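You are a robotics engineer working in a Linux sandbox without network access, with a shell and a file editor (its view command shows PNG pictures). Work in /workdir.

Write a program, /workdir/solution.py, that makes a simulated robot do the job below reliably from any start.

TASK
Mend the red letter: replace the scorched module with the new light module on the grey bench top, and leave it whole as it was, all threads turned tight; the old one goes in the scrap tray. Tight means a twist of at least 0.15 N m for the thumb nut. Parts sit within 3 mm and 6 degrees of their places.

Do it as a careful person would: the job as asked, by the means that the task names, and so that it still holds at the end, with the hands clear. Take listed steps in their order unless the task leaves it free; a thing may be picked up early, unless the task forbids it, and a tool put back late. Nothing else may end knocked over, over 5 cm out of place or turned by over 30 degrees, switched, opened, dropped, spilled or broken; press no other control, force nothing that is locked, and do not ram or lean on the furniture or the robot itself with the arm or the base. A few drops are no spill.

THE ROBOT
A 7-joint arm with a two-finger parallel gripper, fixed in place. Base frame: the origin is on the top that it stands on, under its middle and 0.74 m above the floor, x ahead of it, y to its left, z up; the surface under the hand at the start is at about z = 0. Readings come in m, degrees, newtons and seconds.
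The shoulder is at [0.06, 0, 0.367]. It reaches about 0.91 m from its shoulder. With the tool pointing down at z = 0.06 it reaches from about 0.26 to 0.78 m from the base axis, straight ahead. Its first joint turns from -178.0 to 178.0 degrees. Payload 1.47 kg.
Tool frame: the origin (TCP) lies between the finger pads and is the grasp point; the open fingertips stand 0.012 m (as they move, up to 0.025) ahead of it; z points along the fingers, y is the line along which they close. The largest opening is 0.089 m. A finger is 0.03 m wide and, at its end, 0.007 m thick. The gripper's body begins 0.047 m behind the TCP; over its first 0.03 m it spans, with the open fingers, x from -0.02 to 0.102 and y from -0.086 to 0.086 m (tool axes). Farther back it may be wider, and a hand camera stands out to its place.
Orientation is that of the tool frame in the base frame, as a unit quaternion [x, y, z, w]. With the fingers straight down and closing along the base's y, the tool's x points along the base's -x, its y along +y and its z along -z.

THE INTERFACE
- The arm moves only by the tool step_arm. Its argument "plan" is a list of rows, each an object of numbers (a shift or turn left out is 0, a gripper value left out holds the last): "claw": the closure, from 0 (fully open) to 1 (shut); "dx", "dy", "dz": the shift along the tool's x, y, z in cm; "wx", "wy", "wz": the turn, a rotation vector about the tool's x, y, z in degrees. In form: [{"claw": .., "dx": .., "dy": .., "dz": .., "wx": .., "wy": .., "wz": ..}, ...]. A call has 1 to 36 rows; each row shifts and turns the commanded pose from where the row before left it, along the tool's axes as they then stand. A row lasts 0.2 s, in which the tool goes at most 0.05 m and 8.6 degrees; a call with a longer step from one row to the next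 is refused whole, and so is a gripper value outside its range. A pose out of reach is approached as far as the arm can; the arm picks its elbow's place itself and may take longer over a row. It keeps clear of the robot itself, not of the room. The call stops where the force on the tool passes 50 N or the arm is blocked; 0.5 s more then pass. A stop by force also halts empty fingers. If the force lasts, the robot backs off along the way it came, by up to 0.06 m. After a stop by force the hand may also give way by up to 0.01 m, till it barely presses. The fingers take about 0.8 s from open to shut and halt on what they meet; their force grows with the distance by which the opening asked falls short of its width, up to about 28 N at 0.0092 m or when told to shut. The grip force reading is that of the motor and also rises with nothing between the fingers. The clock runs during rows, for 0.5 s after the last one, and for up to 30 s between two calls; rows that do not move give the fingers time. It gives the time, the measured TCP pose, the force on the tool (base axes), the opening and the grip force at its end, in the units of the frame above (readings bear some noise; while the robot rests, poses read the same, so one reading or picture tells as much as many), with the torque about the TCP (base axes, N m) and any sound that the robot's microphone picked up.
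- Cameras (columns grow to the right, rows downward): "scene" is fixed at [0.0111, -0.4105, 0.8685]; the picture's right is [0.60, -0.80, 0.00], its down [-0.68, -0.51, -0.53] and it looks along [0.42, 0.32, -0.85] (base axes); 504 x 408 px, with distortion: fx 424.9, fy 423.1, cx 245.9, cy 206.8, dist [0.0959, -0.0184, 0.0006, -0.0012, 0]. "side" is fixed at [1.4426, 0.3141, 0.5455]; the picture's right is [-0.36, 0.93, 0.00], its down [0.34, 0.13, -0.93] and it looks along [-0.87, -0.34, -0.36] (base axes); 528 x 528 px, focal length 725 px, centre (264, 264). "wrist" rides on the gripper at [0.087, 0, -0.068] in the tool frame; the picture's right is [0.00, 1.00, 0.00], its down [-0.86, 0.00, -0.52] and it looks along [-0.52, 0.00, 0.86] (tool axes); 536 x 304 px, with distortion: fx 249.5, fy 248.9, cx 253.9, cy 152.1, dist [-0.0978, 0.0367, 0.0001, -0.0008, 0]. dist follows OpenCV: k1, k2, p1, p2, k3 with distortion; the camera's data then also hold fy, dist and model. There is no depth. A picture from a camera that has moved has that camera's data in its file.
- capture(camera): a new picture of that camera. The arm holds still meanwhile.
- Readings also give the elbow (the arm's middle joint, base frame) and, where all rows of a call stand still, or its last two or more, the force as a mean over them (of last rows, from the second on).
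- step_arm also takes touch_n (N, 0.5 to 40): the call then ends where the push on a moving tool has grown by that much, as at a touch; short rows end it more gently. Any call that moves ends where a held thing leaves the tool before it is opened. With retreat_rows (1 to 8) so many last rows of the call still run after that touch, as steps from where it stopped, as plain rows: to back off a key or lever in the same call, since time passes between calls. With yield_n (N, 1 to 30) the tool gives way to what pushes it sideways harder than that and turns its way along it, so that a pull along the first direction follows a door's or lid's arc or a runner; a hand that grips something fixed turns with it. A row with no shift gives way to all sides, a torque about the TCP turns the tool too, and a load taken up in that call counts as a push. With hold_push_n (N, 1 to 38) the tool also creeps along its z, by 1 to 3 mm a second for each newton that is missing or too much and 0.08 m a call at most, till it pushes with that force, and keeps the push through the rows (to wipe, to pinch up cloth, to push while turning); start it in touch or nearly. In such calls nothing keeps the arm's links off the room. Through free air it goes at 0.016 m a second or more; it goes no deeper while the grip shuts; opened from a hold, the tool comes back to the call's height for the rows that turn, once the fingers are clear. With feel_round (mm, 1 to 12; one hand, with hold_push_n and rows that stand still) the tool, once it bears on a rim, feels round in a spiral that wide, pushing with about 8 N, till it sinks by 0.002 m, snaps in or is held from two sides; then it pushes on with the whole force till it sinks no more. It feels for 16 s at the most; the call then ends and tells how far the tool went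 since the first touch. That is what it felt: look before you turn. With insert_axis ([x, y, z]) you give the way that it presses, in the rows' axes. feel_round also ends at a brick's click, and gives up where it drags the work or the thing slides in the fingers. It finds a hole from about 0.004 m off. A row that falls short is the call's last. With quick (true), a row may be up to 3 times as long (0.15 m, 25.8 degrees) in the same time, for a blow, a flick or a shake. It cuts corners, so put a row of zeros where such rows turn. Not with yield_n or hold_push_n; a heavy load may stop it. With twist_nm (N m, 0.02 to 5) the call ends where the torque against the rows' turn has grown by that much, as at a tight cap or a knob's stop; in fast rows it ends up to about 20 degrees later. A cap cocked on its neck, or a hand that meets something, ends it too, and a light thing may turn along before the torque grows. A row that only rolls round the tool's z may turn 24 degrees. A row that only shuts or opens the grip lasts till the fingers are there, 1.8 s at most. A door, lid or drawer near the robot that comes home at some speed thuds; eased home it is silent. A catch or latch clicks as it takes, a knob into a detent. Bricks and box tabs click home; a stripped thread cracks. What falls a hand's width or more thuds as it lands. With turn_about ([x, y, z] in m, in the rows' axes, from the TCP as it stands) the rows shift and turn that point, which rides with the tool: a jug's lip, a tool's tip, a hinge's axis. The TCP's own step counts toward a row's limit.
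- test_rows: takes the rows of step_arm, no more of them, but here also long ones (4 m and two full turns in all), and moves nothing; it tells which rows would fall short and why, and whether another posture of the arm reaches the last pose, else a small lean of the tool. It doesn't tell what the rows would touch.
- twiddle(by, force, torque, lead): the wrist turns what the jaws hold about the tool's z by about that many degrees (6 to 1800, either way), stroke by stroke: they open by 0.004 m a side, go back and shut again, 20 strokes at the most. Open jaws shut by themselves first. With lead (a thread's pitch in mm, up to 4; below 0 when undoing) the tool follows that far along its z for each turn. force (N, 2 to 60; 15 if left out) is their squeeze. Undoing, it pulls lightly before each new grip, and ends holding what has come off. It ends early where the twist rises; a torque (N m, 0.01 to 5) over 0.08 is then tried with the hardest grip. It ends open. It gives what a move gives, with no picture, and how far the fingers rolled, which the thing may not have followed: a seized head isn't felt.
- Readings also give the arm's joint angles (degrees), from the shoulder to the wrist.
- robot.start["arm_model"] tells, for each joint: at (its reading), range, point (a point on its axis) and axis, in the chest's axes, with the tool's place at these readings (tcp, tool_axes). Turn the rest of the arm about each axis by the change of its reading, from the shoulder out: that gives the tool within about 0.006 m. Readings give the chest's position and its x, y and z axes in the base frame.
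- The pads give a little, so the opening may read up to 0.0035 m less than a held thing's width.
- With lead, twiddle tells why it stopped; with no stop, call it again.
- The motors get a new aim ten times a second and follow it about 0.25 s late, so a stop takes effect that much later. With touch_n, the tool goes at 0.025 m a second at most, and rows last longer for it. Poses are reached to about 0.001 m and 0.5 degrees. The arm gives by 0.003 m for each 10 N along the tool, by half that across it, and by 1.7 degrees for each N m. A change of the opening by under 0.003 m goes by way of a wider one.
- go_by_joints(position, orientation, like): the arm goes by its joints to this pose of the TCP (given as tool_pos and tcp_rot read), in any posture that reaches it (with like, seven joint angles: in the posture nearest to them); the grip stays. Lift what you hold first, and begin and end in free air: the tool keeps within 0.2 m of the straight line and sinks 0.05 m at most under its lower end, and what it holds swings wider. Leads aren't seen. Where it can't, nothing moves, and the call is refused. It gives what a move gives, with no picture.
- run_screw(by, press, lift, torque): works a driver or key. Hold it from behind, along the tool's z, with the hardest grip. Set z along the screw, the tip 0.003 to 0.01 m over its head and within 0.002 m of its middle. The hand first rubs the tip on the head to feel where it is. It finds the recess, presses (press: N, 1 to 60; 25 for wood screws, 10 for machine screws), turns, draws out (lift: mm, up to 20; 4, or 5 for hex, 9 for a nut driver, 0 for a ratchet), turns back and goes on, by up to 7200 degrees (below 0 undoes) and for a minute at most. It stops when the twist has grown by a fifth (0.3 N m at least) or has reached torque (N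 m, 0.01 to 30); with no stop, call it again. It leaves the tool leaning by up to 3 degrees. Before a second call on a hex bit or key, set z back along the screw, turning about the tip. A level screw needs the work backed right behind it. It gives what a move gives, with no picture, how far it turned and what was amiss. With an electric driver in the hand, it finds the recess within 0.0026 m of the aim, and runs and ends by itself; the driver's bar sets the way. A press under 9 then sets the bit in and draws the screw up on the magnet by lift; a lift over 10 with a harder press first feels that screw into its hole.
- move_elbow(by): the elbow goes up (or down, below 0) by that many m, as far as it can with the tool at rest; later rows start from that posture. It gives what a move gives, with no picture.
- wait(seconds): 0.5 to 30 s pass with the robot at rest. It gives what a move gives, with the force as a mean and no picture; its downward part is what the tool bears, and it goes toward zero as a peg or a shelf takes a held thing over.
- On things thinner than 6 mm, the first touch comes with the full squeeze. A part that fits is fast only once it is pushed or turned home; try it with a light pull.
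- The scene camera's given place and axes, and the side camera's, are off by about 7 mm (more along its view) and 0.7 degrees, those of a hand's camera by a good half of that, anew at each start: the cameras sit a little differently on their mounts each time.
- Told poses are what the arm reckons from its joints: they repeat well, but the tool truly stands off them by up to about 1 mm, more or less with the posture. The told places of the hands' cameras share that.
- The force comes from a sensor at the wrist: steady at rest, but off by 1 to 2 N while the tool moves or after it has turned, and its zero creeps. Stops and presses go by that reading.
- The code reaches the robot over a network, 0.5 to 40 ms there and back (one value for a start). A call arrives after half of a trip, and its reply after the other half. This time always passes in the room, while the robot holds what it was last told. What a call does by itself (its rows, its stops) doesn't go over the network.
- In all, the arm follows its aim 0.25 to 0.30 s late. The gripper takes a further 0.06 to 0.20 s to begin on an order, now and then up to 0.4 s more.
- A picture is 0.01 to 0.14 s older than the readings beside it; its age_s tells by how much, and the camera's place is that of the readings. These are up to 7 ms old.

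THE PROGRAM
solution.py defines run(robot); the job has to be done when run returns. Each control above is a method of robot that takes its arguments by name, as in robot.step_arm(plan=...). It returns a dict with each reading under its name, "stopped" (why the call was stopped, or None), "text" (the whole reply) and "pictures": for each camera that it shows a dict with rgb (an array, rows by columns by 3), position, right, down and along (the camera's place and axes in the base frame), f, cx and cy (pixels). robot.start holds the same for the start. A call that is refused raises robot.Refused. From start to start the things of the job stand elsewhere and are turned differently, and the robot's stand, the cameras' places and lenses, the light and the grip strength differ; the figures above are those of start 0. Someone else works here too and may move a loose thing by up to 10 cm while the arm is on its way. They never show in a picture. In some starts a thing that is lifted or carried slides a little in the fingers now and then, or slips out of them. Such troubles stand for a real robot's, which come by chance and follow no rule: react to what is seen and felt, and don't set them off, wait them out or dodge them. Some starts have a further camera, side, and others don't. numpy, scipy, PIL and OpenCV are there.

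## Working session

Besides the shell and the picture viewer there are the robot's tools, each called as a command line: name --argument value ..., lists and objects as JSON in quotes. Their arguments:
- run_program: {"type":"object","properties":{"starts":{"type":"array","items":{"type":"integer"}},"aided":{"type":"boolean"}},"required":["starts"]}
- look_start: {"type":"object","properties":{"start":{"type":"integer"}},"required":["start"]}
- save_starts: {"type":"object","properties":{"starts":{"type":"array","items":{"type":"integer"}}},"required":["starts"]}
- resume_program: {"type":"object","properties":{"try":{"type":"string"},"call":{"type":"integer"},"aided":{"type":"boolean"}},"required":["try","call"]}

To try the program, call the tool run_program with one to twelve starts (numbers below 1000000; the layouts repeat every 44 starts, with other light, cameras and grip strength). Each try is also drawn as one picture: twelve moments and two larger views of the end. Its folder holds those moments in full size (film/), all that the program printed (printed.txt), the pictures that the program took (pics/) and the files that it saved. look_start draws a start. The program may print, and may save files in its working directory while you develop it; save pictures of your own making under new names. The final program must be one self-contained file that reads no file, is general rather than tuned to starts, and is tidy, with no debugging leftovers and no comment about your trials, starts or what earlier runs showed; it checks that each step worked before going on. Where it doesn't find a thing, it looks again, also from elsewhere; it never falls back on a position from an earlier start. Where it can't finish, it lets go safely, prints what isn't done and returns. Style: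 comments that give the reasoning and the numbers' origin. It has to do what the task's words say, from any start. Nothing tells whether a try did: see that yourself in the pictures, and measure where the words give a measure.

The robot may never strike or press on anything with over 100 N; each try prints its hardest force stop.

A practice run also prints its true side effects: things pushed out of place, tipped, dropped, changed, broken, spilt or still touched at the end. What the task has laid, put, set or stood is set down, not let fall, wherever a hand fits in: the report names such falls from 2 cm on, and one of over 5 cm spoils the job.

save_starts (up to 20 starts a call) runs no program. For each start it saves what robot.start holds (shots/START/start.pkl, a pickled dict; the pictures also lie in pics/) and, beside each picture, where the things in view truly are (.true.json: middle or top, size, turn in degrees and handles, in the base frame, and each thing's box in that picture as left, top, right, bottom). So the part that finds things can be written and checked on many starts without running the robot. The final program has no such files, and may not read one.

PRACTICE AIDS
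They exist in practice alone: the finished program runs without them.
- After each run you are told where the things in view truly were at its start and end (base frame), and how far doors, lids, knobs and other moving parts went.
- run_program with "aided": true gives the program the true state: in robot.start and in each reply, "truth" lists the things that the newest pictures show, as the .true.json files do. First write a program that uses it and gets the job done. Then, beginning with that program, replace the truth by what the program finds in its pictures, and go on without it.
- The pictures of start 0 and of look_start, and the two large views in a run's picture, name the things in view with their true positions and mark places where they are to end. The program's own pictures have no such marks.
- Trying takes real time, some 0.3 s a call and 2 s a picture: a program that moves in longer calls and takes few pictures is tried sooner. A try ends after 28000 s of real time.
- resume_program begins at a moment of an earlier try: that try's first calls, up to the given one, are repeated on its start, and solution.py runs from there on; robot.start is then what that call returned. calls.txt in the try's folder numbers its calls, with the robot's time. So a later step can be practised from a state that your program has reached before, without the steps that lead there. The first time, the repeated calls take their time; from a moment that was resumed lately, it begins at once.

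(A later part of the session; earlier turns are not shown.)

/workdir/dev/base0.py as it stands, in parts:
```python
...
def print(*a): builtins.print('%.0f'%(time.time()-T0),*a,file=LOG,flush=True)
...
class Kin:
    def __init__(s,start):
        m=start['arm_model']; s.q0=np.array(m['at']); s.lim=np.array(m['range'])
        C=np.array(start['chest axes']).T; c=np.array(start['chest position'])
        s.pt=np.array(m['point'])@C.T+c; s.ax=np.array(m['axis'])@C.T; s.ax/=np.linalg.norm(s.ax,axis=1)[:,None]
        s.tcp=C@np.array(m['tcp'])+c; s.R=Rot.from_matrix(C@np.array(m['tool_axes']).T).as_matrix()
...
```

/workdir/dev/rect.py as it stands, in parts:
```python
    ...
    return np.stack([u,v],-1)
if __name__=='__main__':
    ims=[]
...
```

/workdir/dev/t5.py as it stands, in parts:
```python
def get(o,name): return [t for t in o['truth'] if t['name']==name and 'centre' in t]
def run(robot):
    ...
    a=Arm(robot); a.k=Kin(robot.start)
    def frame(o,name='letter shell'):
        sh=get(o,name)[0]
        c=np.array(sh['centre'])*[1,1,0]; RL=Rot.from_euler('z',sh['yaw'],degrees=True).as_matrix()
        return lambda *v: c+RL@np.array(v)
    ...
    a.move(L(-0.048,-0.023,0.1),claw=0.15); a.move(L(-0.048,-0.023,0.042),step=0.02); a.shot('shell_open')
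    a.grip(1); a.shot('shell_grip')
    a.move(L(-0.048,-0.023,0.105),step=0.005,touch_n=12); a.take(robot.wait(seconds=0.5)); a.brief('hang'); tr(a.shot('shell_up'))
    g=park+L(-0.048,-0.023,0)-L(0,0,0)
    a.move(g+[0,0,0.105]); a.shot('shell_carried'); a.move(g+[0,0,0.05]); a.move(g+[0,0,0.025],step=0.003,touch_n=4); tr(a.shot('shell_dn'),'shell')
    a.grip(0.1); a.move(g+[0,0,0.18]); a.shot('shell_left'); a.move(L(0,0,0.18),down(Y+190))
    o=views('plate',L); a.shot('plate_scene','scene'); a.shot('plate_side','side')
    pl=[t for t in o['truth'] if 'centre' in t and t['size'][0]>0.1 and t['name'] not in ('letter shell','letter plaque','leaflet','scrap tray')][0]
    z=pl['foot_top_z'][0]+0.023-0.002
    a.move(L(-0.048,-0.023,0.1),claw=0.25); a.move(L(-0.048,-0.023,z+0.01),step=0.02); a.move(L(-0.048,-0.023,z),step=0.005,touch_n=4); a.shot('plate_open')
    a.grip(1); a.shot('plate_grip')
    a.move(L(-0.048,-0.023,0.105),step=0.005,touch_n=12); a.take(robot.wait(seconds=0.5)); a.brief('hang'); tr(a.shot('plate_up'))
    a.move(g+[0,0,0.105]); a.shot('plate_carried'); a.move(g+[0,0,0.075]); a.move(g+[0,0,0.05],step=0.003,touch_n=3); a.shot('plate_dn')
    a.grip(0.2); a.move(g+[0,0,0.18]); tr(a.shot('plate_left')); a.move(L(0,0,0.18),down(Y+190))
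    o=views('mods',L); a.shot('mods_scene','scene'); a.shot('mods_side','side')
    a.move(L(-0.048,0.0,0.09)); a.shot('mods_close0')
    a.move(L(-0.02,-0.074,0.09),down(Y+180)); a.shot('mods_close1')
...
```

View /workdir/dev/m.png

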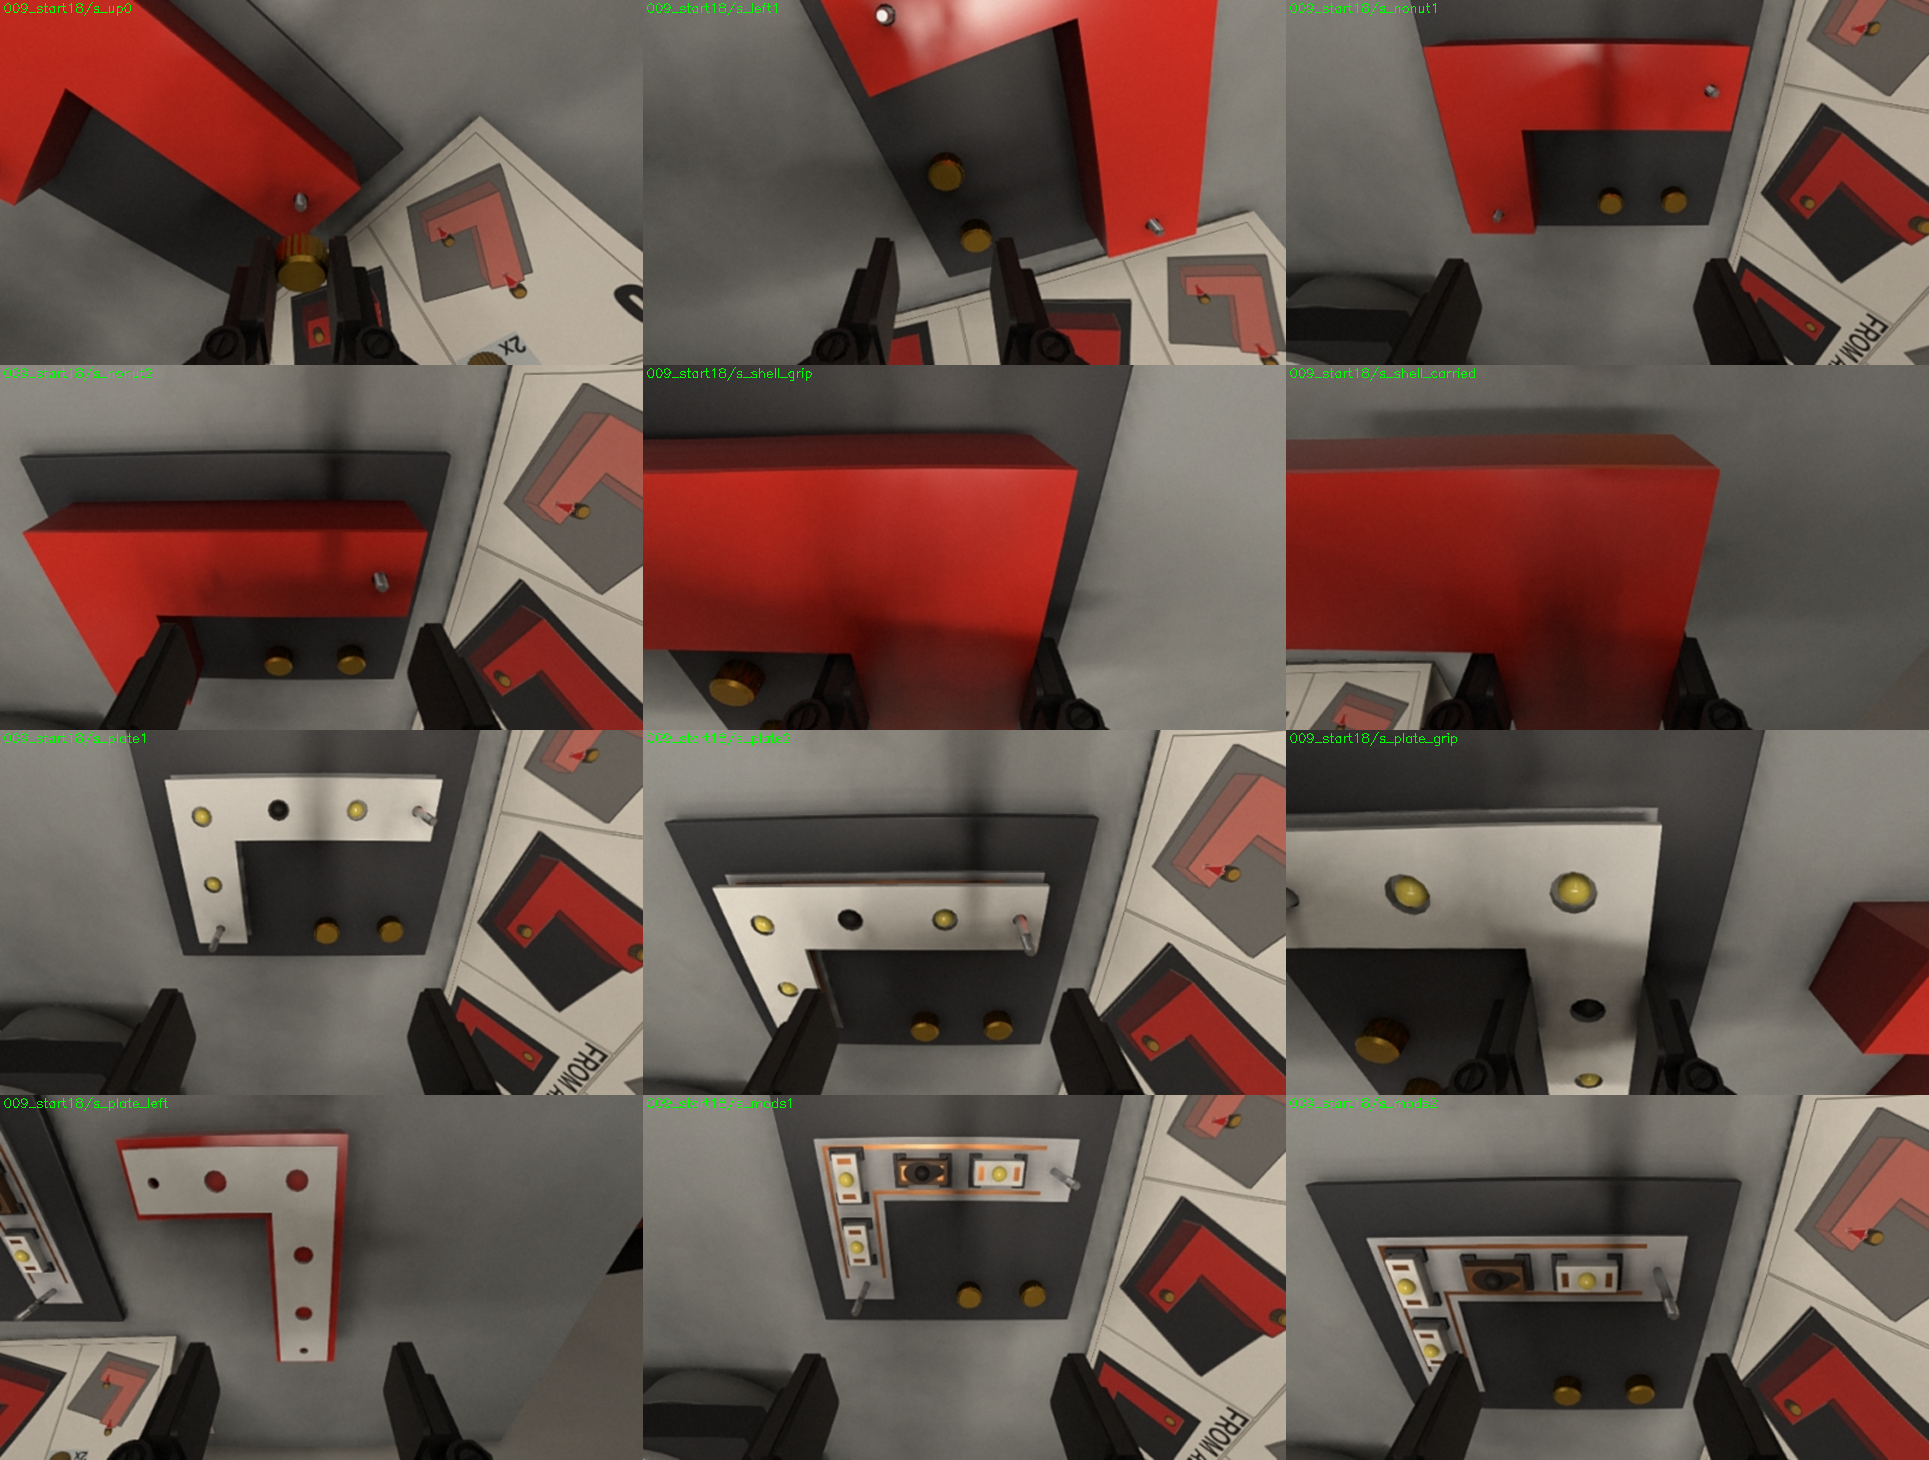

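View /workdir/dev/m2.png

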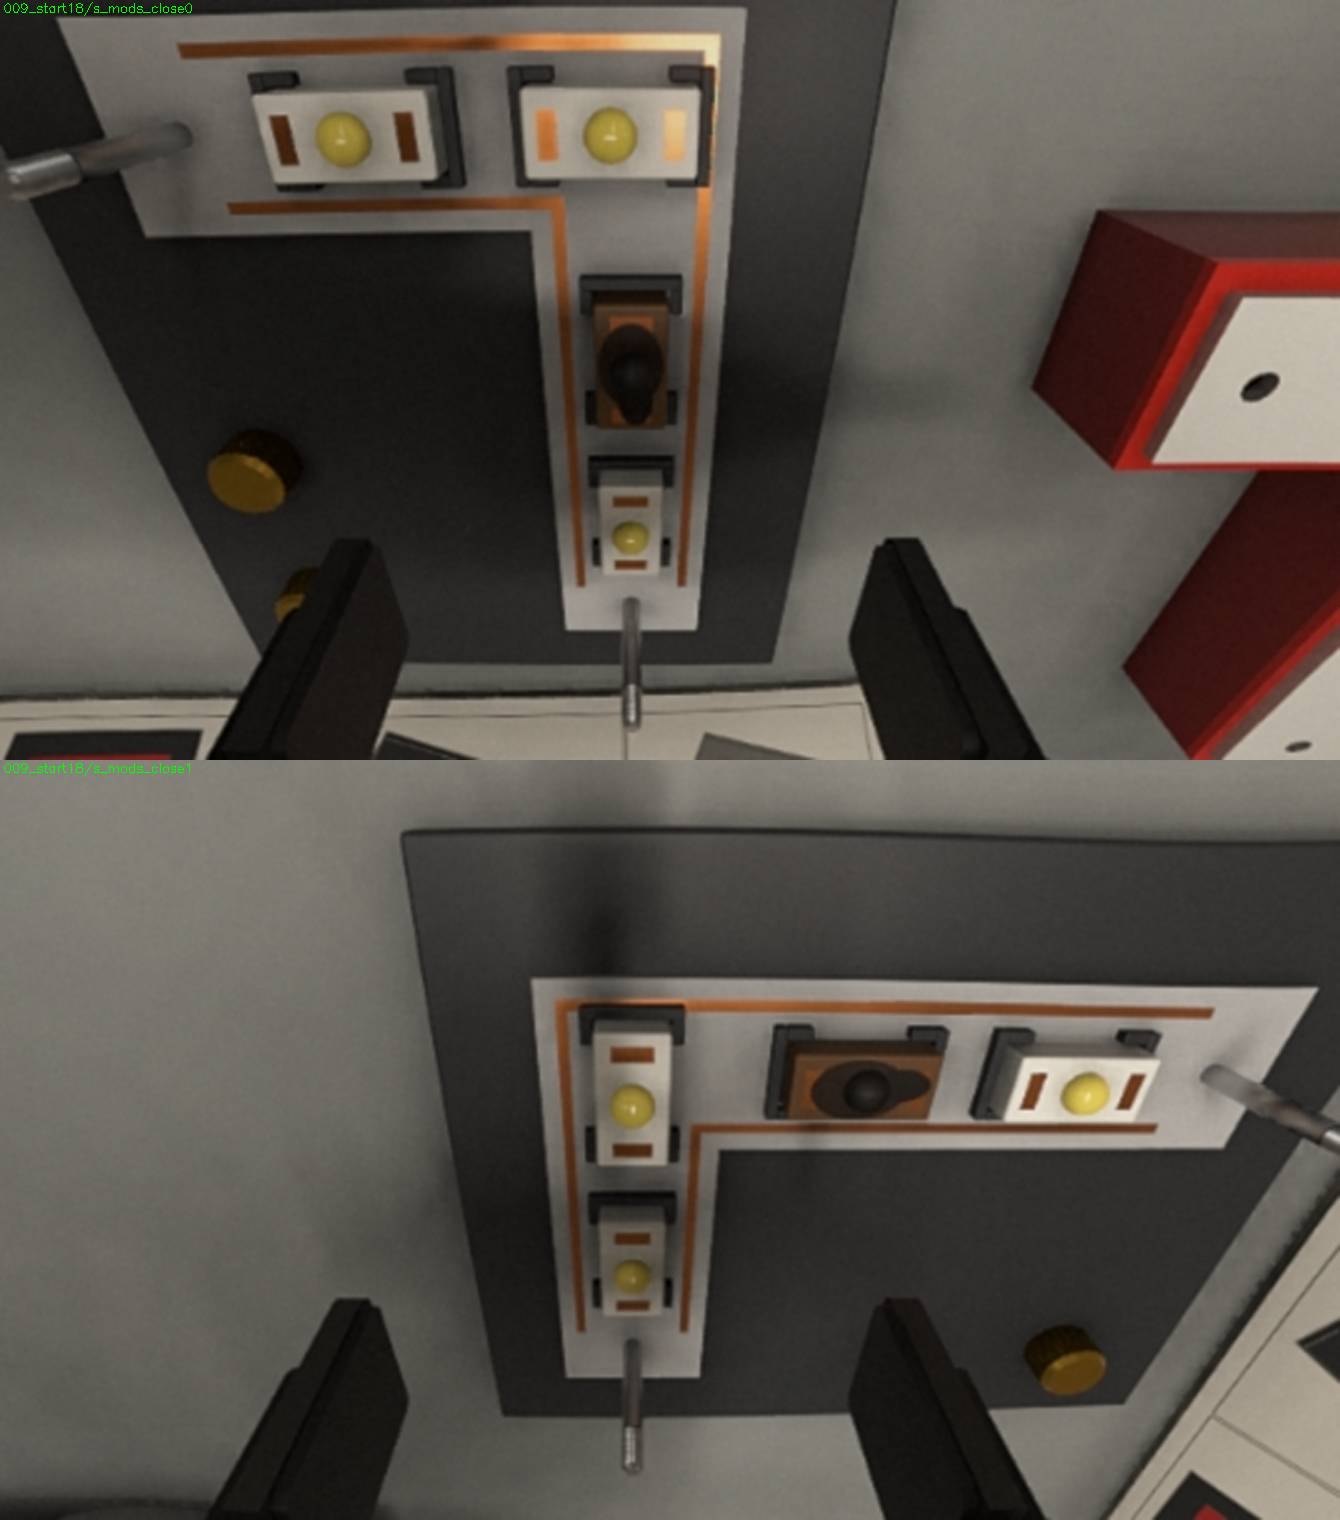

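```bash
cd /workdir; mkdir -p src; cat > src/a_head.py <<'E'
"""Mend the red letter.

The leaflet gives the stack, from the bottom: plaque with two studs, four light
modules in cradles, reflector plate, red shell, two thumb nuts. The program
takes it down to the modules, swaps the scorched one and builds it up again.

Lengths are in m, angles in degrees. A pose is a 4 x 4 matrix in the base frame.
"""
import cv2
import numpy as np
from scipy.spatial.transform import Rotation


class Trouble(Exception):
    """A step that can't be finished."""


class Lost(Trouble):
    """The thing that was held has left the fingers."""


class OutOfReach(Trouble):
    """The arm can't make the move that was asked."""


# ---------------------------------------------------------------- poses

def shift(x=0.0, y=0.0, z=0.0):
    pose = np.eye(4)
    pose[:3, 3] = x, y, z
    return pose


def turn(x=0.0, y=0.0, z=0.0):
    """The turn by a rotation vector."""
    pose = np.eye(4)
    pose[:3, :3] = cv2.Rodrigues(np.radians([x, y, z]))[0]
    return pose


def flat(x, y, z, yaw):
    """The pose of a thing that lies level."""
    return shift(x, y, z) @ turn(z=yaw)


def down(x, y, z, yaw):
    """The tool with its fingers down and its camera (tool x) towards yaw."""
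    return flat(x, y, z, yaw) @ np.diag([1.0, -1.0, -1.0, 1.0])


def raised(pose, by):
    return shift(z=by) @ pose


def at_height(pose, z):
    return raised(pose, z - pose[2, 3])


def inv(pose):
    return np.linalg.inv(pose)


def apply(pose, points):
    return np.asarray(points, float) @ pose[:3, :3].T + pose[:3, 3]


def yaw_of(pose):
    return np.degrees(np.arctan2(pose[1, 0], pose[0, 0]))


def tilt_of(pose):
    return np.degrees(np.arccos(np.clip(pose[2, 2], -1, 1)))


def wrap(angle):
    return (angle + 180) % 360 - 180


def change(a, b):
    """The shift and the rotation vector, in base axes, that lead from a to b."""
    return b[:3, 3] - a[:3, 3], Rotation.from_matrix(b[:3, :3] @ a[:3, :3].T).as_rotvec(degrees=True)


def changed(pose, step, rotation=(0, 0, 0)):
    """The pose shifted, and turned about its own origin, in base axes."""
    new = turn(*rotation) @ pose
    new[:3, 3] = pose[:3, 3] + step
    return new


def norm(vectors):
    return np.linalg.norm(vectors, axis=-1)


E
cat > src/b_parts.py <<'E'
# ---------------------------------------------------------------- the parts
# Sizes are measured on the parts. The letter's frame has its origin on the bench
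# under the middle of the shell, x along the foot of the L and y up its stem.
# Each loose part has its origin in the middle of its underside.

PLAQUE_TOP = 0.010
PLAQUE_X, PLAQUE_Y = (-0.101, 0.104), (-0.125, 0.125)
BOARD_TOP = 0.012
STUDS = ((-0.048, 0.082), (0.054, -0.074))
STUD_RADIUS, STUD_TOP = 0.003, 0.059
# Cradles: x, y and the direction of the long side.
CRADLES = ((-0.048, 0.038, 90), (-0.048, -0.018, 90), (-0.044, -0.074, 0), (0.011, -0.074, 0))
CRADLE_FLOOR, CRADLE_TOP = 0.013, 0.018
MODULE_LENGTH, MODULE_WIDTH, MODULE_HEIGHT = 0.036, 0.018, 0.011
PLATE_SEAT, PLATE_WIDTH, PLATE_HEIGHT = 0.024, 0.044, 0.004
SHELL_WIDTH, SHELL_HEIGHT = 0.056, 0.040
SHELL_TOP = PLAQUE_TOP + SHELL_HEIGHT
NUT_WIDTH, NUT_HEIGHT = 0.023, 0.014
TRAY_LENGTH, TRAY_WIDTH, TRAY_HEIGHT, TRAY_FLOOR = 0.120, 0.090, 0.025, 0.004


def ell(width):
    """The outline of the L with strokes of this width; their middle lines meet at (x, y)."""
    x, y, h = -0.048, -0.074, width / 2
    return np.array([(x - h, y - h), (h - x, y - h), (h - x, y + h),
                     (x + h, y + h), (x + h, h - y), (x - h, h - y)])


def rectangle(xs, ys):
    return np.array([(xs[0], ys[0]), (xs[1], ys[0]), (xs[1], ys[1]), (xs[0], ys[1])])


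def oblong(length, width):
    return rectangle((-length / 2, length / 2), (-width / 2, width / 2))


def circle(x, y, radius, count=24):
    angles = np.linspace(0, 2 * np.pi, count, endpoint=False)
    return np.column_stack([x + radius * np.cos(angles), y + radius * np.sin(angles)])


def lifted(outline, z):
    return np.column_stack([outline, np.full(len(outline), z)])


class Shape:
    """A part as points on its edges, with the boxes that hide what is behind them."""

    def __init__(self, spacing):
        self.spacing = spacing
        self.points, self.tangents = np.zeros((0, 3)), np.zeros((0, 3))
        self.boxes, self.posts = [], []

    def add(self, points, tangents):
        self.points = np.vstack([self.points, points])
        self.tangents = np.vstack([self.tangents, np.broadcast_to(tangents, points.shape)])
        return self

    def line(self, a, b):
        length = norm(b - a)
        count = max(1, int(length / self.spacing))
        return self.add(a + np.outer((np.arange(count) + 1) / (count + 1), b - a), (b - a) / length)

    def loop(self, outline, z):
        corners = lifted(outline, z)
        for a, b in zip(corners, np.roll(corners, -1, axis=0)):
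            self.line(a, b)
        return self

    def ring(self, x, y, z, radius, count=16):
        spokes = circle(0, 0, 1, count)
        return self.add(lifted(spokes * radius + (x, y), z), lifted(spokes[:, ::-1] * (-1, 1), 0))

    def post(self, x, y, radius, low, high, count=6):
        """An upright cylinder, whose two edges depend on where it is seen from."""
        self.posts.append((np.array([x, y]), radius, np.linspace(low, high, count)))
        return self

    def solid(self, outline, low, high):
        """A rectangle as one box, or the L as its foot and its stem."""
        for far in (2, 4) if len(outline) == 6 else (2,):
            self.boxes.append((np.append(outline[0], low), np.append(outline[far], high)))
        return self

    def block(self, outline, low, high):
        return self.loop(outline, low).loop(outline, high).solid(outline, low, high)

    def edges(self, eye):
        points, tangents = [self.points], [self.tangents]
        for middle, radius, heights in self.posts:
            away = eye[:2] - middle
            half = np.arccos(min(1.0, radius / norm(away)))
            for angle in np.arctan2(away[1], away[0]) + np.array([-half, half]):
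                foot = middle + radius * np.array([np.cos(angle), np.sin(angle)])
                points.append([(*foot, z) for z in heights])
                tangents.append([(0, 0, 1)] * len(heights))
        return np.vstack(points), np.vstack(tangents)

    def hides(self, pose, eye, points, grow):
        """Which points can't be seen from the eye, with the boxes grown by that much."""
        back = inv(pose)
        eye, points = apply(back, eye), apply(back, points)
        rays = points - eye + 1e-12
        hidden = np.zeros(points.shape[:-1], bool)
        for low, high in self.boxes:
            a, b = (low - grow - eye) / rays, (high + grow - eye) / rays
            enter, leave = np.minimum(a, b).max(-1), np.maximum(a, b).min(-1)
            hidden |= (enter < leave) & (enter < 1) & (leave > 0)
        return hidden


def tip_reach(gap):
    """How far the fingertips stand ahead of the TCP.

    They ride on links 0.055 long, which gives the stated 0.012 when open and 0.025 at most.
    """
    return np.sqrt(0.055 ** 2 - (gap / 2 - 0.009) ** 2) - 0.030


def finger_shape(gap):
    """The fingers and their knuckles in the tool's frame, as they block the wrist camera."""
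    shape, tip = Shape(1), tip_reach(gap)
    for thick, short in ((0.009, 0), (0.014, 0.018), (0.035, 0.038)):
        for side in (-1, 1):
            across = sorted((side * gap / 2, side * (gap / 2 + thick)))
            shape.solid(rectangle((-0.015, 0.015), across), -0.06, tip - short)
    return shape


E
cat > src/c_view.py <<'E'
# ---------------------------------------------------------------- measuring in pictures

class View:
    """A picture with its camera; a wrist picture also knows the tool and the fingers."""

    def __init__(self, picture, mount=np.eye(4), tool=None, gap=0.0):
        self.rgb = np.asarray(picture["rgb"], np.float32)
        self.smooth = cv2.GaussianBlur(self.rgb, (0, 0), 0.6)
        self.told = shift(*picture["position"])
        axes = np.column_stack([picture["right"], picture["down"], picture["along"]])
        self.told[:3, :3] = Rotation.from_matrix(axes).as_matrix()
        self.pose = self.told @ mount
        self.focal = np.array([picture["f"], picture.get("fy", picture["f"])])
        self.centre = np.array([picture["cx"], picture["cy"]]) - PIXEL_ORIGIN
        self.dist = np.asarray(picture.get("dist", np.zeros(5)), float)
        self.tool = tool
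        self.fingers = [] if tool is None else [(finger_shape(gap), tool)]

    @property
    def eye(self):
        return self.pose[:3, 3]

    def project(self, points):
        local = (np.asarray(points, float) - self.eye) @ self.pose[:3, :3]
        depth = np.maximum(local[..., 2], 1e-4)
        # Far outside the picture the lens polynomial would fold points back into it.
        x, y = np.clip(local[..., 0] / depth, -1.5, 1.5), np.clip(local[..., 1] / depth, -1.5, 1.5)
        k1, k2, p1, p2, k3 = self.dist
        r = x * x + y * y
        gain = 1 + r * (k1 + r * (k2 + r * k3))
        bent = np.stack([x * gain + 2 * p1 * x * y + p2 * (r + 2 * x * x),
                         y * gain + 2 * p2 * x * y + p1 * (r + 2 * y * y)], -1)
        return bent * self.focal + self.centre

    def shows(self, points, others=()):
        pixels = self.project(points)
        size = np.array(self.rgb.shape[1::-1])
        seen = ((pixels > 3) & (pixels < size - 4)).all(-1)
        for shape, pose in [*self.fingers, *others]:
            seen[seen] = ~shape.hides(pose, self.eye, points[seen], 0.0012)
        return seen

    def colours(self, pixels):
        grid = pixels.reshape(len(pixels), -1, 2).astype(np.float32)
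        found = cv2.remap(self.smooth, grid, None, cv2.INTER_CUBIC, borderMode=cv2.BORDER_REPLICATE)
        return found.reshape(*pixels.shape[:-1], 3)

    def match(self, shape, pose, reach, others=()):
        """Look for the picture's edge across each visible edge point, up to reach pixels off.

        Gives the points, how many pixels each moves across its edge per m along the base
        axes, and the distance to the picture's edge in pixels (nan where there is none).
        """
        points, tangents = shape.edges(apply(inv(pose), self.eye))
        points, tangents = apply(pose, points), tangents @ pose[:3, :3].T
        seen = self.shows(points, others) & ~shape.hides(pose, self.eye, points, -0.00002)
        points, tangents = points[seen], tangents[seen]
        if not len(points):
            return points, points, np.zeros(0)
        pixels = self.project(points)
        slopes = np.stack([(self.project(points + 1e-5 * axis) - pixels) / 1e-5 for axis in np.eye(3)], -1)
        along = np.einsum("nij,nj->ni", slopes, tangents)
        along /= norm(along)[:, None] + 1e-9
        across = along[:, ::-1] * (1, -1)
        steps = np.arange(-reach - 1, reach + 1.1, 0.5)
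        line = pixels[:, None] + steps[:, None] * across[:, None]
        profile = np.mean([self.colours(line + side * along[:, None]) for side in (-1, 0, 1)], axis=0)
        strength = norm(profile[:, 2:] - profile[:, :-2])
        before, here, after = strength[:, :-2], strength[:, 1:-1], strength[:, 2:]
        steps = steps[2:-2]
        # Grain makes slopes of about 2 grey levels a pixel. Of the steeper ones a near one is
        # preferred, since a part's own edge may run beside a stronger one.
        peaks = (here >= before) & (here > after) & (here > 4)
        merit = peaks * np.sqrt(here) * np.exp(-1.5 * (steps / reach) ** 2)
        best = np.arange(len(points)), merit.argmax(1)
        bend = np.minimum(before[best] - 2 * here[best] + after[best], -1e-6)
        misses = steps[best[1]] + 0.25 * (before[best] - after[best]) / bend
        misses[merit[best] == 0] = np.nan
        return points, np.einsum("ni,nij->nj", across, slopes), misses


def weighted(rows, misses, reach):
    """Rows and right sides for least squares, with stray edges weighted down (Cauchy)."""
    found = ~np.isnan(misses)
    weights = 1 / np.sqrt(1 + (misses[found] / (0.25 * reach)) ** 2)
    return rows[found] * weights[:, None], misses[found] * weights


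def motion_rows(points, slopes, origin):
    """How edge points move across their edges for a shift (m) and a turn (degrees) about origin."""
    return np.hstack([slopes, np.radians(np.cross(points - origin, slopes))])


# How far a guess may be off: along x, y, z (m) and about them (degrees).
LEVEL = (0.02, 0.02, 1e-6, 1e-4, 1e-4, 10)
FREE = (0.01, 0.01, 0.01, 10, 10, 10)


def fit(views, shape, guess, slack=LEVEL, reach=6, others=(), axes=np.eye(3)):
    """The pose that lays the shape's edges on those in the views, and the share that then agree.

    The slack is meant along the given axes; others are the (shape, pose) of things in front.
    """
    pose = guess
    prior = np.kron(np.eye(2), axes.T) / np.array(slack)[:, None]
    for span in np.maximum(2, np.round(reach * 0.8 ** np.arange(10))):
        rows, sides = [prior], [prior @ np.concatenate(change(pose, guess))]
        for view in views:
            points, slopes, misses = view.match(shape, pose, span, others)
            more_rows, more_sides = weighted(motion_rows(points, slopes, pose[:3, 3]), misses, span)
            rows.append(more_rows)
            sides.append(more_sides)
        step = np.linalg.lstsq(np.vstack(rows), np.concatenate(sides), rcond=None)[0]
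        pose = changed(pose, step[:3], step[3:])
    misses = np.concatenate([view.match(shape, pose, 2, others)[2] for view in views])
    return pose, np.sum(np.abs(misses) < 0.8) / max(len(misses), 12)


def calibrate(views, things):
    """How the wrist camera truly sits against its told place, from views of level things.

    Seen with the wrist rolled different ways, an error of the mount moves a thing
    differently in each view, so the mount and the things' poses can be told apart.
    """
    mount, poses = np.eye(4), [pose for _, pose in things]
    # The mount is stated to be off by about 4 mm and 0.4 degrees.
    prior = np.diag(1 / np.array([0.004] * 3 + [0.4] * 3 + list(LEVEL) * len(things)))
    for span in (12, 12, 9, 7, 5, 4, 3, 2, 2, 2):
        rows, sides = [prior], [np.zeros(len(prior))]
        for view in views:
            for i, (shape, _) in enumerate(things):
                others = [(things[k][0], poses[k]) for k in range(i)]
                points, slopes, misses = view.match(shape, poses[i], span, others)
                block = np.zeros((len(points), len(prior)))
                block[:, :6] = -motion_rows(points, slopes, view.eye) @ np.kron(np.eye(2), view.pose[:3, :3])
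                block[:, 6 * i + 6:6 * i + 12] = motion_rows(points, slopes, poses[i][:3, 3])
                more_rows, more_sides = weighted(block, misses, span)
                rows.append(more_rows)
                sides.append(more_sides)
        step = np.linalg.lstsq(np.vstack(rows), np.concatenate(sides), rcond=None)[0].reshape(-1, 6)
        mount = mount @ shift(*step[0, :3]) @ turn(*step[0, 3:])
        poses = [changed(pose, part[:3], part[3:]) for pose, part in zip(poses, step[1:])]
        for view in views:
            view.pose = view.told @ mount
    return mount, poses


E
cat > dev/vis.py <<'E'
import pickle,glob,json,sys,time
PIXEL_ORIGIN=0.5
for f in sorted(glob.glob('/workdir/src/[a-y]_*.py')): exec(compile(open(f).read(),f,'exec'))
np.set_printoptions(precision=2,suppress=True,linewidth=170)
def load(f,mount=np.eye(4)):
    d=pickle.load(open(f,'rb')); T=shift(*d['tool_p']); T[:3,:3]=d['tool_R']
    v=View(d,mount,T,d['gap']); v.truth=d.get('truth'); v.name=f.split('/')[-1][:-4]; v.d=d; return v
def tp(v,name,k=0):
    t=[t for t in v.truth if t['name']==name and 'centre' in t][k]
    return flat(t['centre'][0],t['centre'][1],t['foot_top_z'][0],t['yaw'])
def ps(T): return '(%.1f %.1f %.1f yaw %.2f tilt %.2f)'%(*(T[:3,3]*1000),yaw_of(T),tilt_of(T))
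def draw(v,items,sc=2,crop=None):
    im=cv2.resize(v.rgb.astype(np.uint8),None,fx=sc,fy=sc,interpolation=cv2.INTER_CUBIC); allp=[]
    for it in items:
        pts,sl,m=v.match(it[0],it[1],2,it[2] if len(it)>2 else ())
        if not len(pts): continue
        for p,e in zip((v.project(pts)+.5)*sc-.5,m):
            cv2.circle(im,(int(round(p[0])),int(round(p[1]))),1,(0,255,0) if abs(e)<0.8 else (0,120,255),-1); allp.append(p)
    if crop and allp:
        c=np.mean(allp,0); im=cv2.getRectSubPix(im,(crop,crop),(float(int(c[0]))+.5,float(int(c[1]))+.5))
    cv2.putText(im,getattr(v,'name',''),(3,12),0,0.45,(255,255,0),1)
    return im
def mont(ims,cols,out='/workdir/dev/m.png'):
    h=max(i.shape[0] for i in ims); w=max(i.shape[1] for i in ims)
    ims=[cv2.copyMakeBorder(i,0,h-i.shape[0],0,w-i.shape[1],0) for i in ims]
    while len(ims)%cols: ims.append(ims[0]*0)
    cv2.imwrite(out,np.vstack([np.hstack(ims[k:k+cols]) for k in range(0,len(ims),cols)])[...,::-1])
E
cat > dev/meas.py <<'E'
exec(open('/workdir/dev/vis.py').read())
SHELL=Shape(0.004).block(ell(SHELL_WIDTH),0,SHELL_HEIGHT)
PLQ=Shape(0.006).block(rectangle(PLAQUE_X,PLAQUE_Y),0,PLAQUE_TOP)
def fitp(views,make,p0,pose,others=(),spans=(4,3,3,2,2,2,2)):
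    # fit shape parameters (mm) by matching
    p=np.array(p0,float)
    for sp in spans:
        R=[];S=[]
        for v in views:
            sh=make(p/1000); pts,sl,m=v.match(sh,pose,sp,others)
            if not len(pts): continue
            eye=apply(inv(pose),v.eye); P0=apply(pose,sh.edges(eye)[0]); idx=norm(pts[:,None]-P0[None]).argmin(1)
            J=np.stack([np.sum((apply(pose,make((p+1e-4*e)/1000).edges(eye)[0])[idx]-pts)*sl,1)/1e-4 for e in np.eye(len(p))],1)
            r,s=weighted(J,m,sp); R.append(r); S.append(s)
        R.append(np.eye(len(p))*0.3); S.append(np.zeros(len(p)))
        p+=np.linalg.lstsq(np.vstack(R),np.concatenate(S),rcond=None)[0]
    return p,round(float(np.std(np.concatenate(S))),2)
if __name__=='__main__':
  for D in ('runs/009_start18','runs/009_start14'):
    vs=[load(f'{D}/s_nonut{i}.pkl') for i in range(5)]
    g=tp(vs[0],'letter shell'); t=time.time()
    mount,(ps_,pl)=calibrate(vs,[(SHELL,g),(PLQ,at_height(g,0))])
    print(time.time()-t,'mount',mount[:3,3]*1000,change(np.eye(4),mount)[1],ps(g),ps(ps_),ps(pl))
    for v in vs:
        a,q=fit([v],SHELL,ps_,FREE,3); b,q2=fit([v],PLQ,pl,LEVEL,3,[(SHELL,ps_)]); print(v.name,ps(a),'%.2f'%q,ps(b),'%.2f'%q2, (inv(v.tool)@v.told)[:3,3]*1000, np.degrees(np.arcsin((inv(v.tool)@v.told)[0,2])).round(2))
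    print('shell',fitp(vs,lambda p:Shape(0.00413).block(ell(p[0]),p[1],p[2]),[56,0,40],ps_))
    print('plaque',fitp(vs,lambda p:Shape(0.00613).block(rectangle(p[:2],p[2:4]),0,p[4]),[-101,104,-125,125,10],at_height(ps_,0),[(SHELL,ps_)]))
    for s in STUDS: print('stud',fitp(vs,lambda p:Shape(1).post(p[0],p[1],p[2],0.052,0.057),[s[0]*1e3,s[1]*1e3,3],pl))
    ms=[load(f,mount) for f in sorted(glob.glob(f'{D}/s_mods[0-9].pkl')+glob.glob(f'{D}/s_mods_close*.pkl'))]
    def L6(p): return np.array([(p[0],p[1]),(p[2],p[1]),(p[2],p[3]),(p[4],p[3]),(p[4],p[5]),(p[0],p[5])])
    print('board',fitp(ms,lambda p:Shape(0.00413).loop(L6(p),p[6]),[-70,-96,70,-52,-26,96,12],pl))
    for s in STUDS:
        for lo,hi in ((.014,.022),(0.03,0.04),(.05,.057)): print('stud',lo,fitp(ms,lambda p:Shape(1).post(p[0],p[1],p[2],lo,hi),[s[0]*1e3,s[1]*1e3,3],pl))
    for c in CRADLES:
        P=pl@flat(c[0],c[1],0,c[2])
        print('mod',fitp(ms,lambda p:Shape(0.00213).loop(oblong(p[2],p[3])+p[:2],p[4]),[0,0,36,18,23.5],P,spans=(2,2,2,2)))
    pv=[load(f,mount) for f in sorted(glob.glob(f'{D}/s_plate[0-9].pkl')+glob.glob(f'{D}/s_plate_open.pkl'))]
    print('plate',fitp(pv,lambda p:Shape(0.00413).loop(L6(p),p[6]),[-70,-96,70,-52,-26,96,28],pl))
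    for c in CRADLES: print('hole',fitp(pv,lambda p:Shape(1).ring(*p),[c[0]*1e3,c[1]*1e3,28,7],pl,spans=(2,2,2,2)))
E
python3 dev/meas.py
```

```text
0.16239500045776367 mount [ 2.5  -8.28 -4.55] [-0.26 -0.24  0.4 ] (303.0 -313.0 10.0 yaw -180.00 tilt 0.00) (304.0 -313.5 10.0 yaw 179.79 tilt 0.00) (306.9 -313.6 -0.0 yaw 179.75 tilt 0.00)
s_nonut0 (304.1 -313.7 10.3 yaw 179.69 tilt 0.44) 0.99 (307.6 -312.9 -0.0 yaw 179.99 tilt 0.00) 0.87 [ 86.92   0.22 -67.3 ] -31.11
s_nonut1 (304.0 -314.2 11.0 yaw 179.69 tilt 0.57) 0.94 (308.2 -313.8 -0.0 yaw 179.66 tilt 0.00) 0.96 [ 86.47   0.43 -67.28] -31.06
s_nonut2 (304.6 -314.3 11.0 yaw 179.92 tilt 0.20) 0.99 (306.8 -313.9 -0.0 yaw 179.76 tilt 0.00) 0.97 [ 86.63   0.37 -67.75] -31.0
s_nonut3 (303.9 -313.3 10.6 yaw 179.76 tilt 0.14) 0.98 (306.9 -313.6 -0.0 yaw 179.78 tilt 0.00) 1.00 [ 86.14   0.24 -67.87] -31.02
s_nonut4 (304.1 -313.6 11.0 yaw 179.91 tilt 0.69) 0.87 (307.2 -313.1 -0.0 yaw 179.91 tilt 0.00) 0.98 [ 86.09  -0.28 -67.54] -31.11
shell (array([56.38,  0.17, 40.07]), 0.22)
plaque (array([-103.87,  100.38, -124.93,  125.39,    9.58]), 0.16)
stud (array([-46.76,  82.47,   2.64]), 0.34)
stud (array([ 56.19, -73.15,   3.06]), 0.26)
board (array([-68.66, -98.13,  71.73, -50.29, -26.16,  98.86,  11.93]), 0.29)
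stud 0.014 (array([-48.15,  82.46,   2.88]), 0.3)
stud 0.03 (array([-48.76,  82.19,   2.9 ]), 0.28)
stud 0.05 (array([-46.44,  83.51,   2.62]), 0.37)
stud 0.014 (array([ 57.91, -74.24,   2.96]), 0.28)
stud 0.03 (array([ 57.88, -74.  ,   2.63]), 0.34)
stud 0.05 (array([ 57.19, -73.64,   2.66]), 0.31)
mod (array([ 0.5 ,  0.05, 36.15, 17.62, 22.55]), 0.34)
mod (array([ 0.22,  0.15, 36.16, 17.89, 22.71]), 0.36)
mod (array([ 0.45, -0.09, 36.03, 17.89, 22.61]), 0.29)
mod (array([ 0.65, -0.19, 36.34, 18.  , 22.44]), 0.31)
plate (array([-68.28, -96.05,  73.51, -51.36, -22.67,  97.28,  27.61]), 0.28)
hole (array([-46.8 ,  38.48,  27.85,   6.17]), 0.35)
hole (array([-46.54, -17.74,  28.02,   6.46]), 0.39)
hole (array([-42.87, -73.75,  28.13,   6.32]), 0.35)
hole (array([ 12.28, -73.9 ,  27.89,   6.3 ]), 0.35)
0.16330552101135254 mount [-0.22  0.59 -3.2 ] [ 0.27 -0.38  0.65] (305.0 -314.0 10.0 yaw -180.00 tilt 0.00) (305.1 -315.1 10.0 yaw 179.97 tilt 0.00) (308.0 -315.3 -0.0 yaw -179.95 tilt 0.00)
s_nonut0 (305.2 -315.3 10.5 yaw 179.97 tilt 0.35) 0.99 (308.4 -314.8 -0.0 yaw -179.82 tilt 0.00) 0.97 [ 87.15  -0.1  -67.16] -31.16
s_nonut1 (305.1 -315.5 10.5 yaw -179.99 tilt 0.18) 0.94 (308.9 -315.5 -0.0 yaw 179.96 tilt 0.00) 1.00 [ 86.7    0.77 -67.3 ] -31.13
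s_nonut2 (305.5 -315.2 11.0 yaw -179.92 tilt 0.34) 0.98 (307.8 -315.0 -0.0 yaw 179.98 tilt 0.00) 0.95 [ 86.4    0.46 -67.6 ] -31.15
s_nonut3 (305.1 -315.0 11.1 yaw 179.97 tilt 0.23) 1.00 (308.1 -315.4 -0.0 yaw -179.95 tilt 0.00) 1.00 [ 86.07   0.29 -67.76] -31.18
s_nonut4 (304.6 -315.5 11.8 yaw 179.93 tilt 1.11) 0.95 (308.0 -315.0 -0.0 yaw -179.97 tilt 0.00) 1.00 [ 85.91  -0.21 -67.54] -31.12
shell (array([56.38,  0.68, 40.23]), 0.22)
plaque (array([-103.72,  100.42, -124.68,  124.93,   10.03]), 0.18)
stud (array([-46.88,  81.89,   2.47]), 0.27)
stud (array([ 56.17, -73.71,   3.  ]), 0.26)
board (array([-68.44, -97.7 ,  68.71, -50.41, -26.26,  97.95,  13.2 ]), 0.21)
stud 0.014 (array([-49.81,  80.04,   2.23]), 0.33)
stud 0.03 (array([-45.73,  82.91,   2.  ]), 0.26)
stud 0.05 (array([-46.85,  81.71,   2.81]), 0.22)
stud 0.014 (array([ 57.3, -74.2,   2.9]), 0.23)
stud 0.03 (array([ 57.29, -74.28,   2.94]), 0.29)
stud 0.05 (array([ 56.37, -74.19,   2.66]), 0.31)
mod (array([-0.26,  0.16, 35.99, 17.7 , 23.89]), 0.33)
mod (array([-0.21,  0.18, 35.83, 17.71, 24.04]), 0.34)
mod (array([ 0.37, -0.24, 36.41, 17.78, 23.55]), 0.26)
mod (array([ 0.19, -0.17, 36.76, 17.9 , 23.52]), 0.27)
plate (array([-67.39, -96.5 ,  73.41, -51.95, -22.73,  96.2 ,  28.06]), 0.24)
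hole (array([-46.83,  37.95,  28.09,   6.21]), 0.35)
hole (array([-46.43, -18.12,  28.33,   6.47]), 0.38)
hole (array([-43.03, -74.08,  28.27,   6.32]), 0.36)
hole (array([ 12.2 , -74.09,  27.94,   6.23]), 0.34)
```

```bash
cd /workdir; sed -i 's/PLAQUE_X, PLAQUE_Y = (-0.101, 0.104)/PLAQUE_X, PLAQUE_Y = (-0.1037, 0.1007)/' src/b_parts.py; python3 - <<'E'
s=open('dev/meas.py').read()
s=s.replace("""    for v in vs:
        a,q""","""    for v in []:
        a,q""")
s=s.replace("[-70,-96,70,-52,-26,96,12]","[-72,-98,72,-50,-24,98,13]")
s=s.replace("    def L6(p)","""    INN=Shape(0.004).loop(ell(0.048),0.013).loop(rectangle(PLAQUE_X,PLAQUE_Y),0.01)
    for v in ms:
        a,q=fit([v],INN,pl,(.002,.002,.002,.2,.2,.2),3); v.pose=pl@inv(a)@v.pose
    def L6(p)""")
s+="""
    ims=[]
    for v in ms[-2:]:
        s=Shape(0.001)
        for c in CRADLES[2:3]:
            o=apply(flat(c[0],c[1],0,c[2]),lifted(oblong(0.043,0.025),0))[:,:2]; s.loop(o,0.018).loop(o,0.013)
        pts=apply(pl,s.points); im=cv2.resize(v.rgb.astype(np.uint8),None,fx=6,fy=6,interpolation=cv2.INTER_CUBIC); pp=(v.project(pts)+.5)*6-.5
        for p in pp: cv2.circle(im,(int(p[0]),int(p[1])),1,(0,255,0),-1)
        ims.append(cv2.getRectSubPix(im,(600,500),tuple(map(float,pp.mean(0)))))
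    print('cradle',fitp(ms,lambda p:Shape(0.00213).loop(oblong(p[0],p[1]),p[2]).solid(oblong(.036,.018),.013,.024),[43,25,18],pl@flat(-0.044,-0.074,0,0),spans=(2,2,2,2)))
    nv=[load(f'{D}/s_{n}.pkl',mount) for n in ('pre0','at0')]
    N=pl@shift(*STUDS[0],0.05); N=flat(0.354,-0.397,0.05,0)
    print('nut',fitp(nv,lambda p:Shape(1).ring(*p,count=32),[0,0,14,10],N,spans=(2,2,2,2)))
    for n in ('at0','off0','up0','dn0'):
        v=load(f'{D}/s_{n}.pkl',mount); ims.append(cv2.resize(v.rgb[150:270,200:310].astype(np.uint8),None,fx=4,fy=4,interpolation=cv2.INTER_CUBIC))
    mont(ims,3)
"""
open('dev/meas.py','w').write(s)
E
python3 dev/meas.py | sed 's/(array(//'
```

```text
0.16509056091308594 mount [ 2.41 -8.24 -4.47] [-0.25 -0.21  0.39] (303.0 -313.0 10.0 yaw -180.00 tilt 0.00) (303.9 -313.6 10.0 yaw 179.80 tilt 0.00) (304.2 -313.6 -0.0 yaw 179.78 tilt 0.00)
shell [56.36,  0.14, 40.04]), 0.21)
plaque [-103.83,  100.33, -124.95,  125.35,    9.55]), 0.22)
stud [-47.81,  83.11,   2.87]), 0.22)
stud [ 53.93, -73.54,   2.73]), 0.26)
board [-71.74, -97.89,  71.95, -50.41, -24.25,  98.12,  13.3 ]), 0.15)
stud 0.014 [-47.96,  82.64,   2.96]), 0.18)
stud 0.03 [-48.01,  82.65,   2.9 ]), 0.3)
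stud 0.05 [-47.9 ,  83.24,   2.74]), 0.29)
stud 0.014 [ 54.27, -74.11,   2.97]), 0.17)
stud 0.03 [ 54.37, -74.12,   2.95]), 0.25)
stud 0.05 [ 53.86, -73.68,   2.51]), 0.26)
mod [ 0.19, -0.18, 36.23, 17.95, 23.5 ]), 0.22)
mod [ 0.04,  0.13, 35.91, 17.49, 23.65]), 0.27)
mod [ 0.09, -0.13, 36.07, 17.81, 23.71]), 0.17)
mod [ 0.05, -0.2 , 36.17, 17.99, 23.61]), 0.15)
plate [-70.01, -96.01,  70.61, -51.41, -25.47,  97.17,  27.78]), 0.19)
hole [-47.74,  38.72,  27.86,   7.45]), 0.18)
hole [-47.78, -17.49,  27.93,   7.33]), 0.18)
hole [-43.81, -73.71,  27.79,   7.48]), 0.2)
hole [ 11.38, -73.73,  27.72,   7.5 ]), 0.18)
cradle [43.19, 24.92, 17.14]), 0.35)
nut [ 1.62,  0.5 , 12.53,  9.82]), 0.23)
0.16980695724487305 mount [-0.35  0.65 -2.96] [ 0.28 -0.35  0.65] (305.0 -314.0 10.0 yaw -180.00 tilt 0.00) (305.1 -315.2 10.0 yaw 179.99 tilt 0.00) (305.2 -315.3 -0.0 yaw -179.95 tilt 0.00)
shell [56.33,  0.59, 40.12]), 0.21)
plaque [-103.7 ,  100.33, -124.6 ,  124.84,    9.92]), 0.18)
stud [-47.91,  82.25,   2.95]), 0.21)
stud [ 53.34, -73.65,   2.99]), 0.27)
board [-71.72, -97.9 ,  71.87, -50.36, -24.34,  97.99,  13.38]), 0.18)
stud 0.014 [-47.97,  82.34,   2.93]), 0.22)
stud 0.03 [-47.99,  82.42,   3.  ]), 0.28)
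stud 0.05 [-48.03,  82.83,   2.83]), 0.27)
stud 0.014 [ 54.21, -73.93,   2.97]), 0.22)
stud 0.03 [ 54.23, -73.93,   2.96]), 0.26)
stud 0.05 [ 53.59, -73.6 ,   2.65]), 0.29)
mod [-0.12, -0.27, 36.21, 17.95, 23.71]), 0.23)
mod [-0.21, -0.06, 35.9 , 17.64, 23.91]), 0.29)
mod [ 0.11, -0.3 , 35.92, 17.77, 23.89]), 0.22)
mod [-0.01, -0.14, 35.98, 17.92, 23.83]), 0.2)
plate [-70.08, -96.42,  70.47, -51.94, -25.58,  96.08,  28.07]), 0.22)
hole [-47.86,  37.82,  28.4 ,   7.43]), 0.19)
hole [-47.91, -18.19,  28.35,   7.32]), 0.19)
hole [-43.94, -74.16,  28.24,   7.43]), 0.24)
hole [ 11.23, -74.14,  27.84,   7.5 ]), 0.18)
cradle [43.22, 25.11, 16.79]), 0.33)
nut [ 1.91,  0.72, 12.42, 10.05]), 0.31)
```

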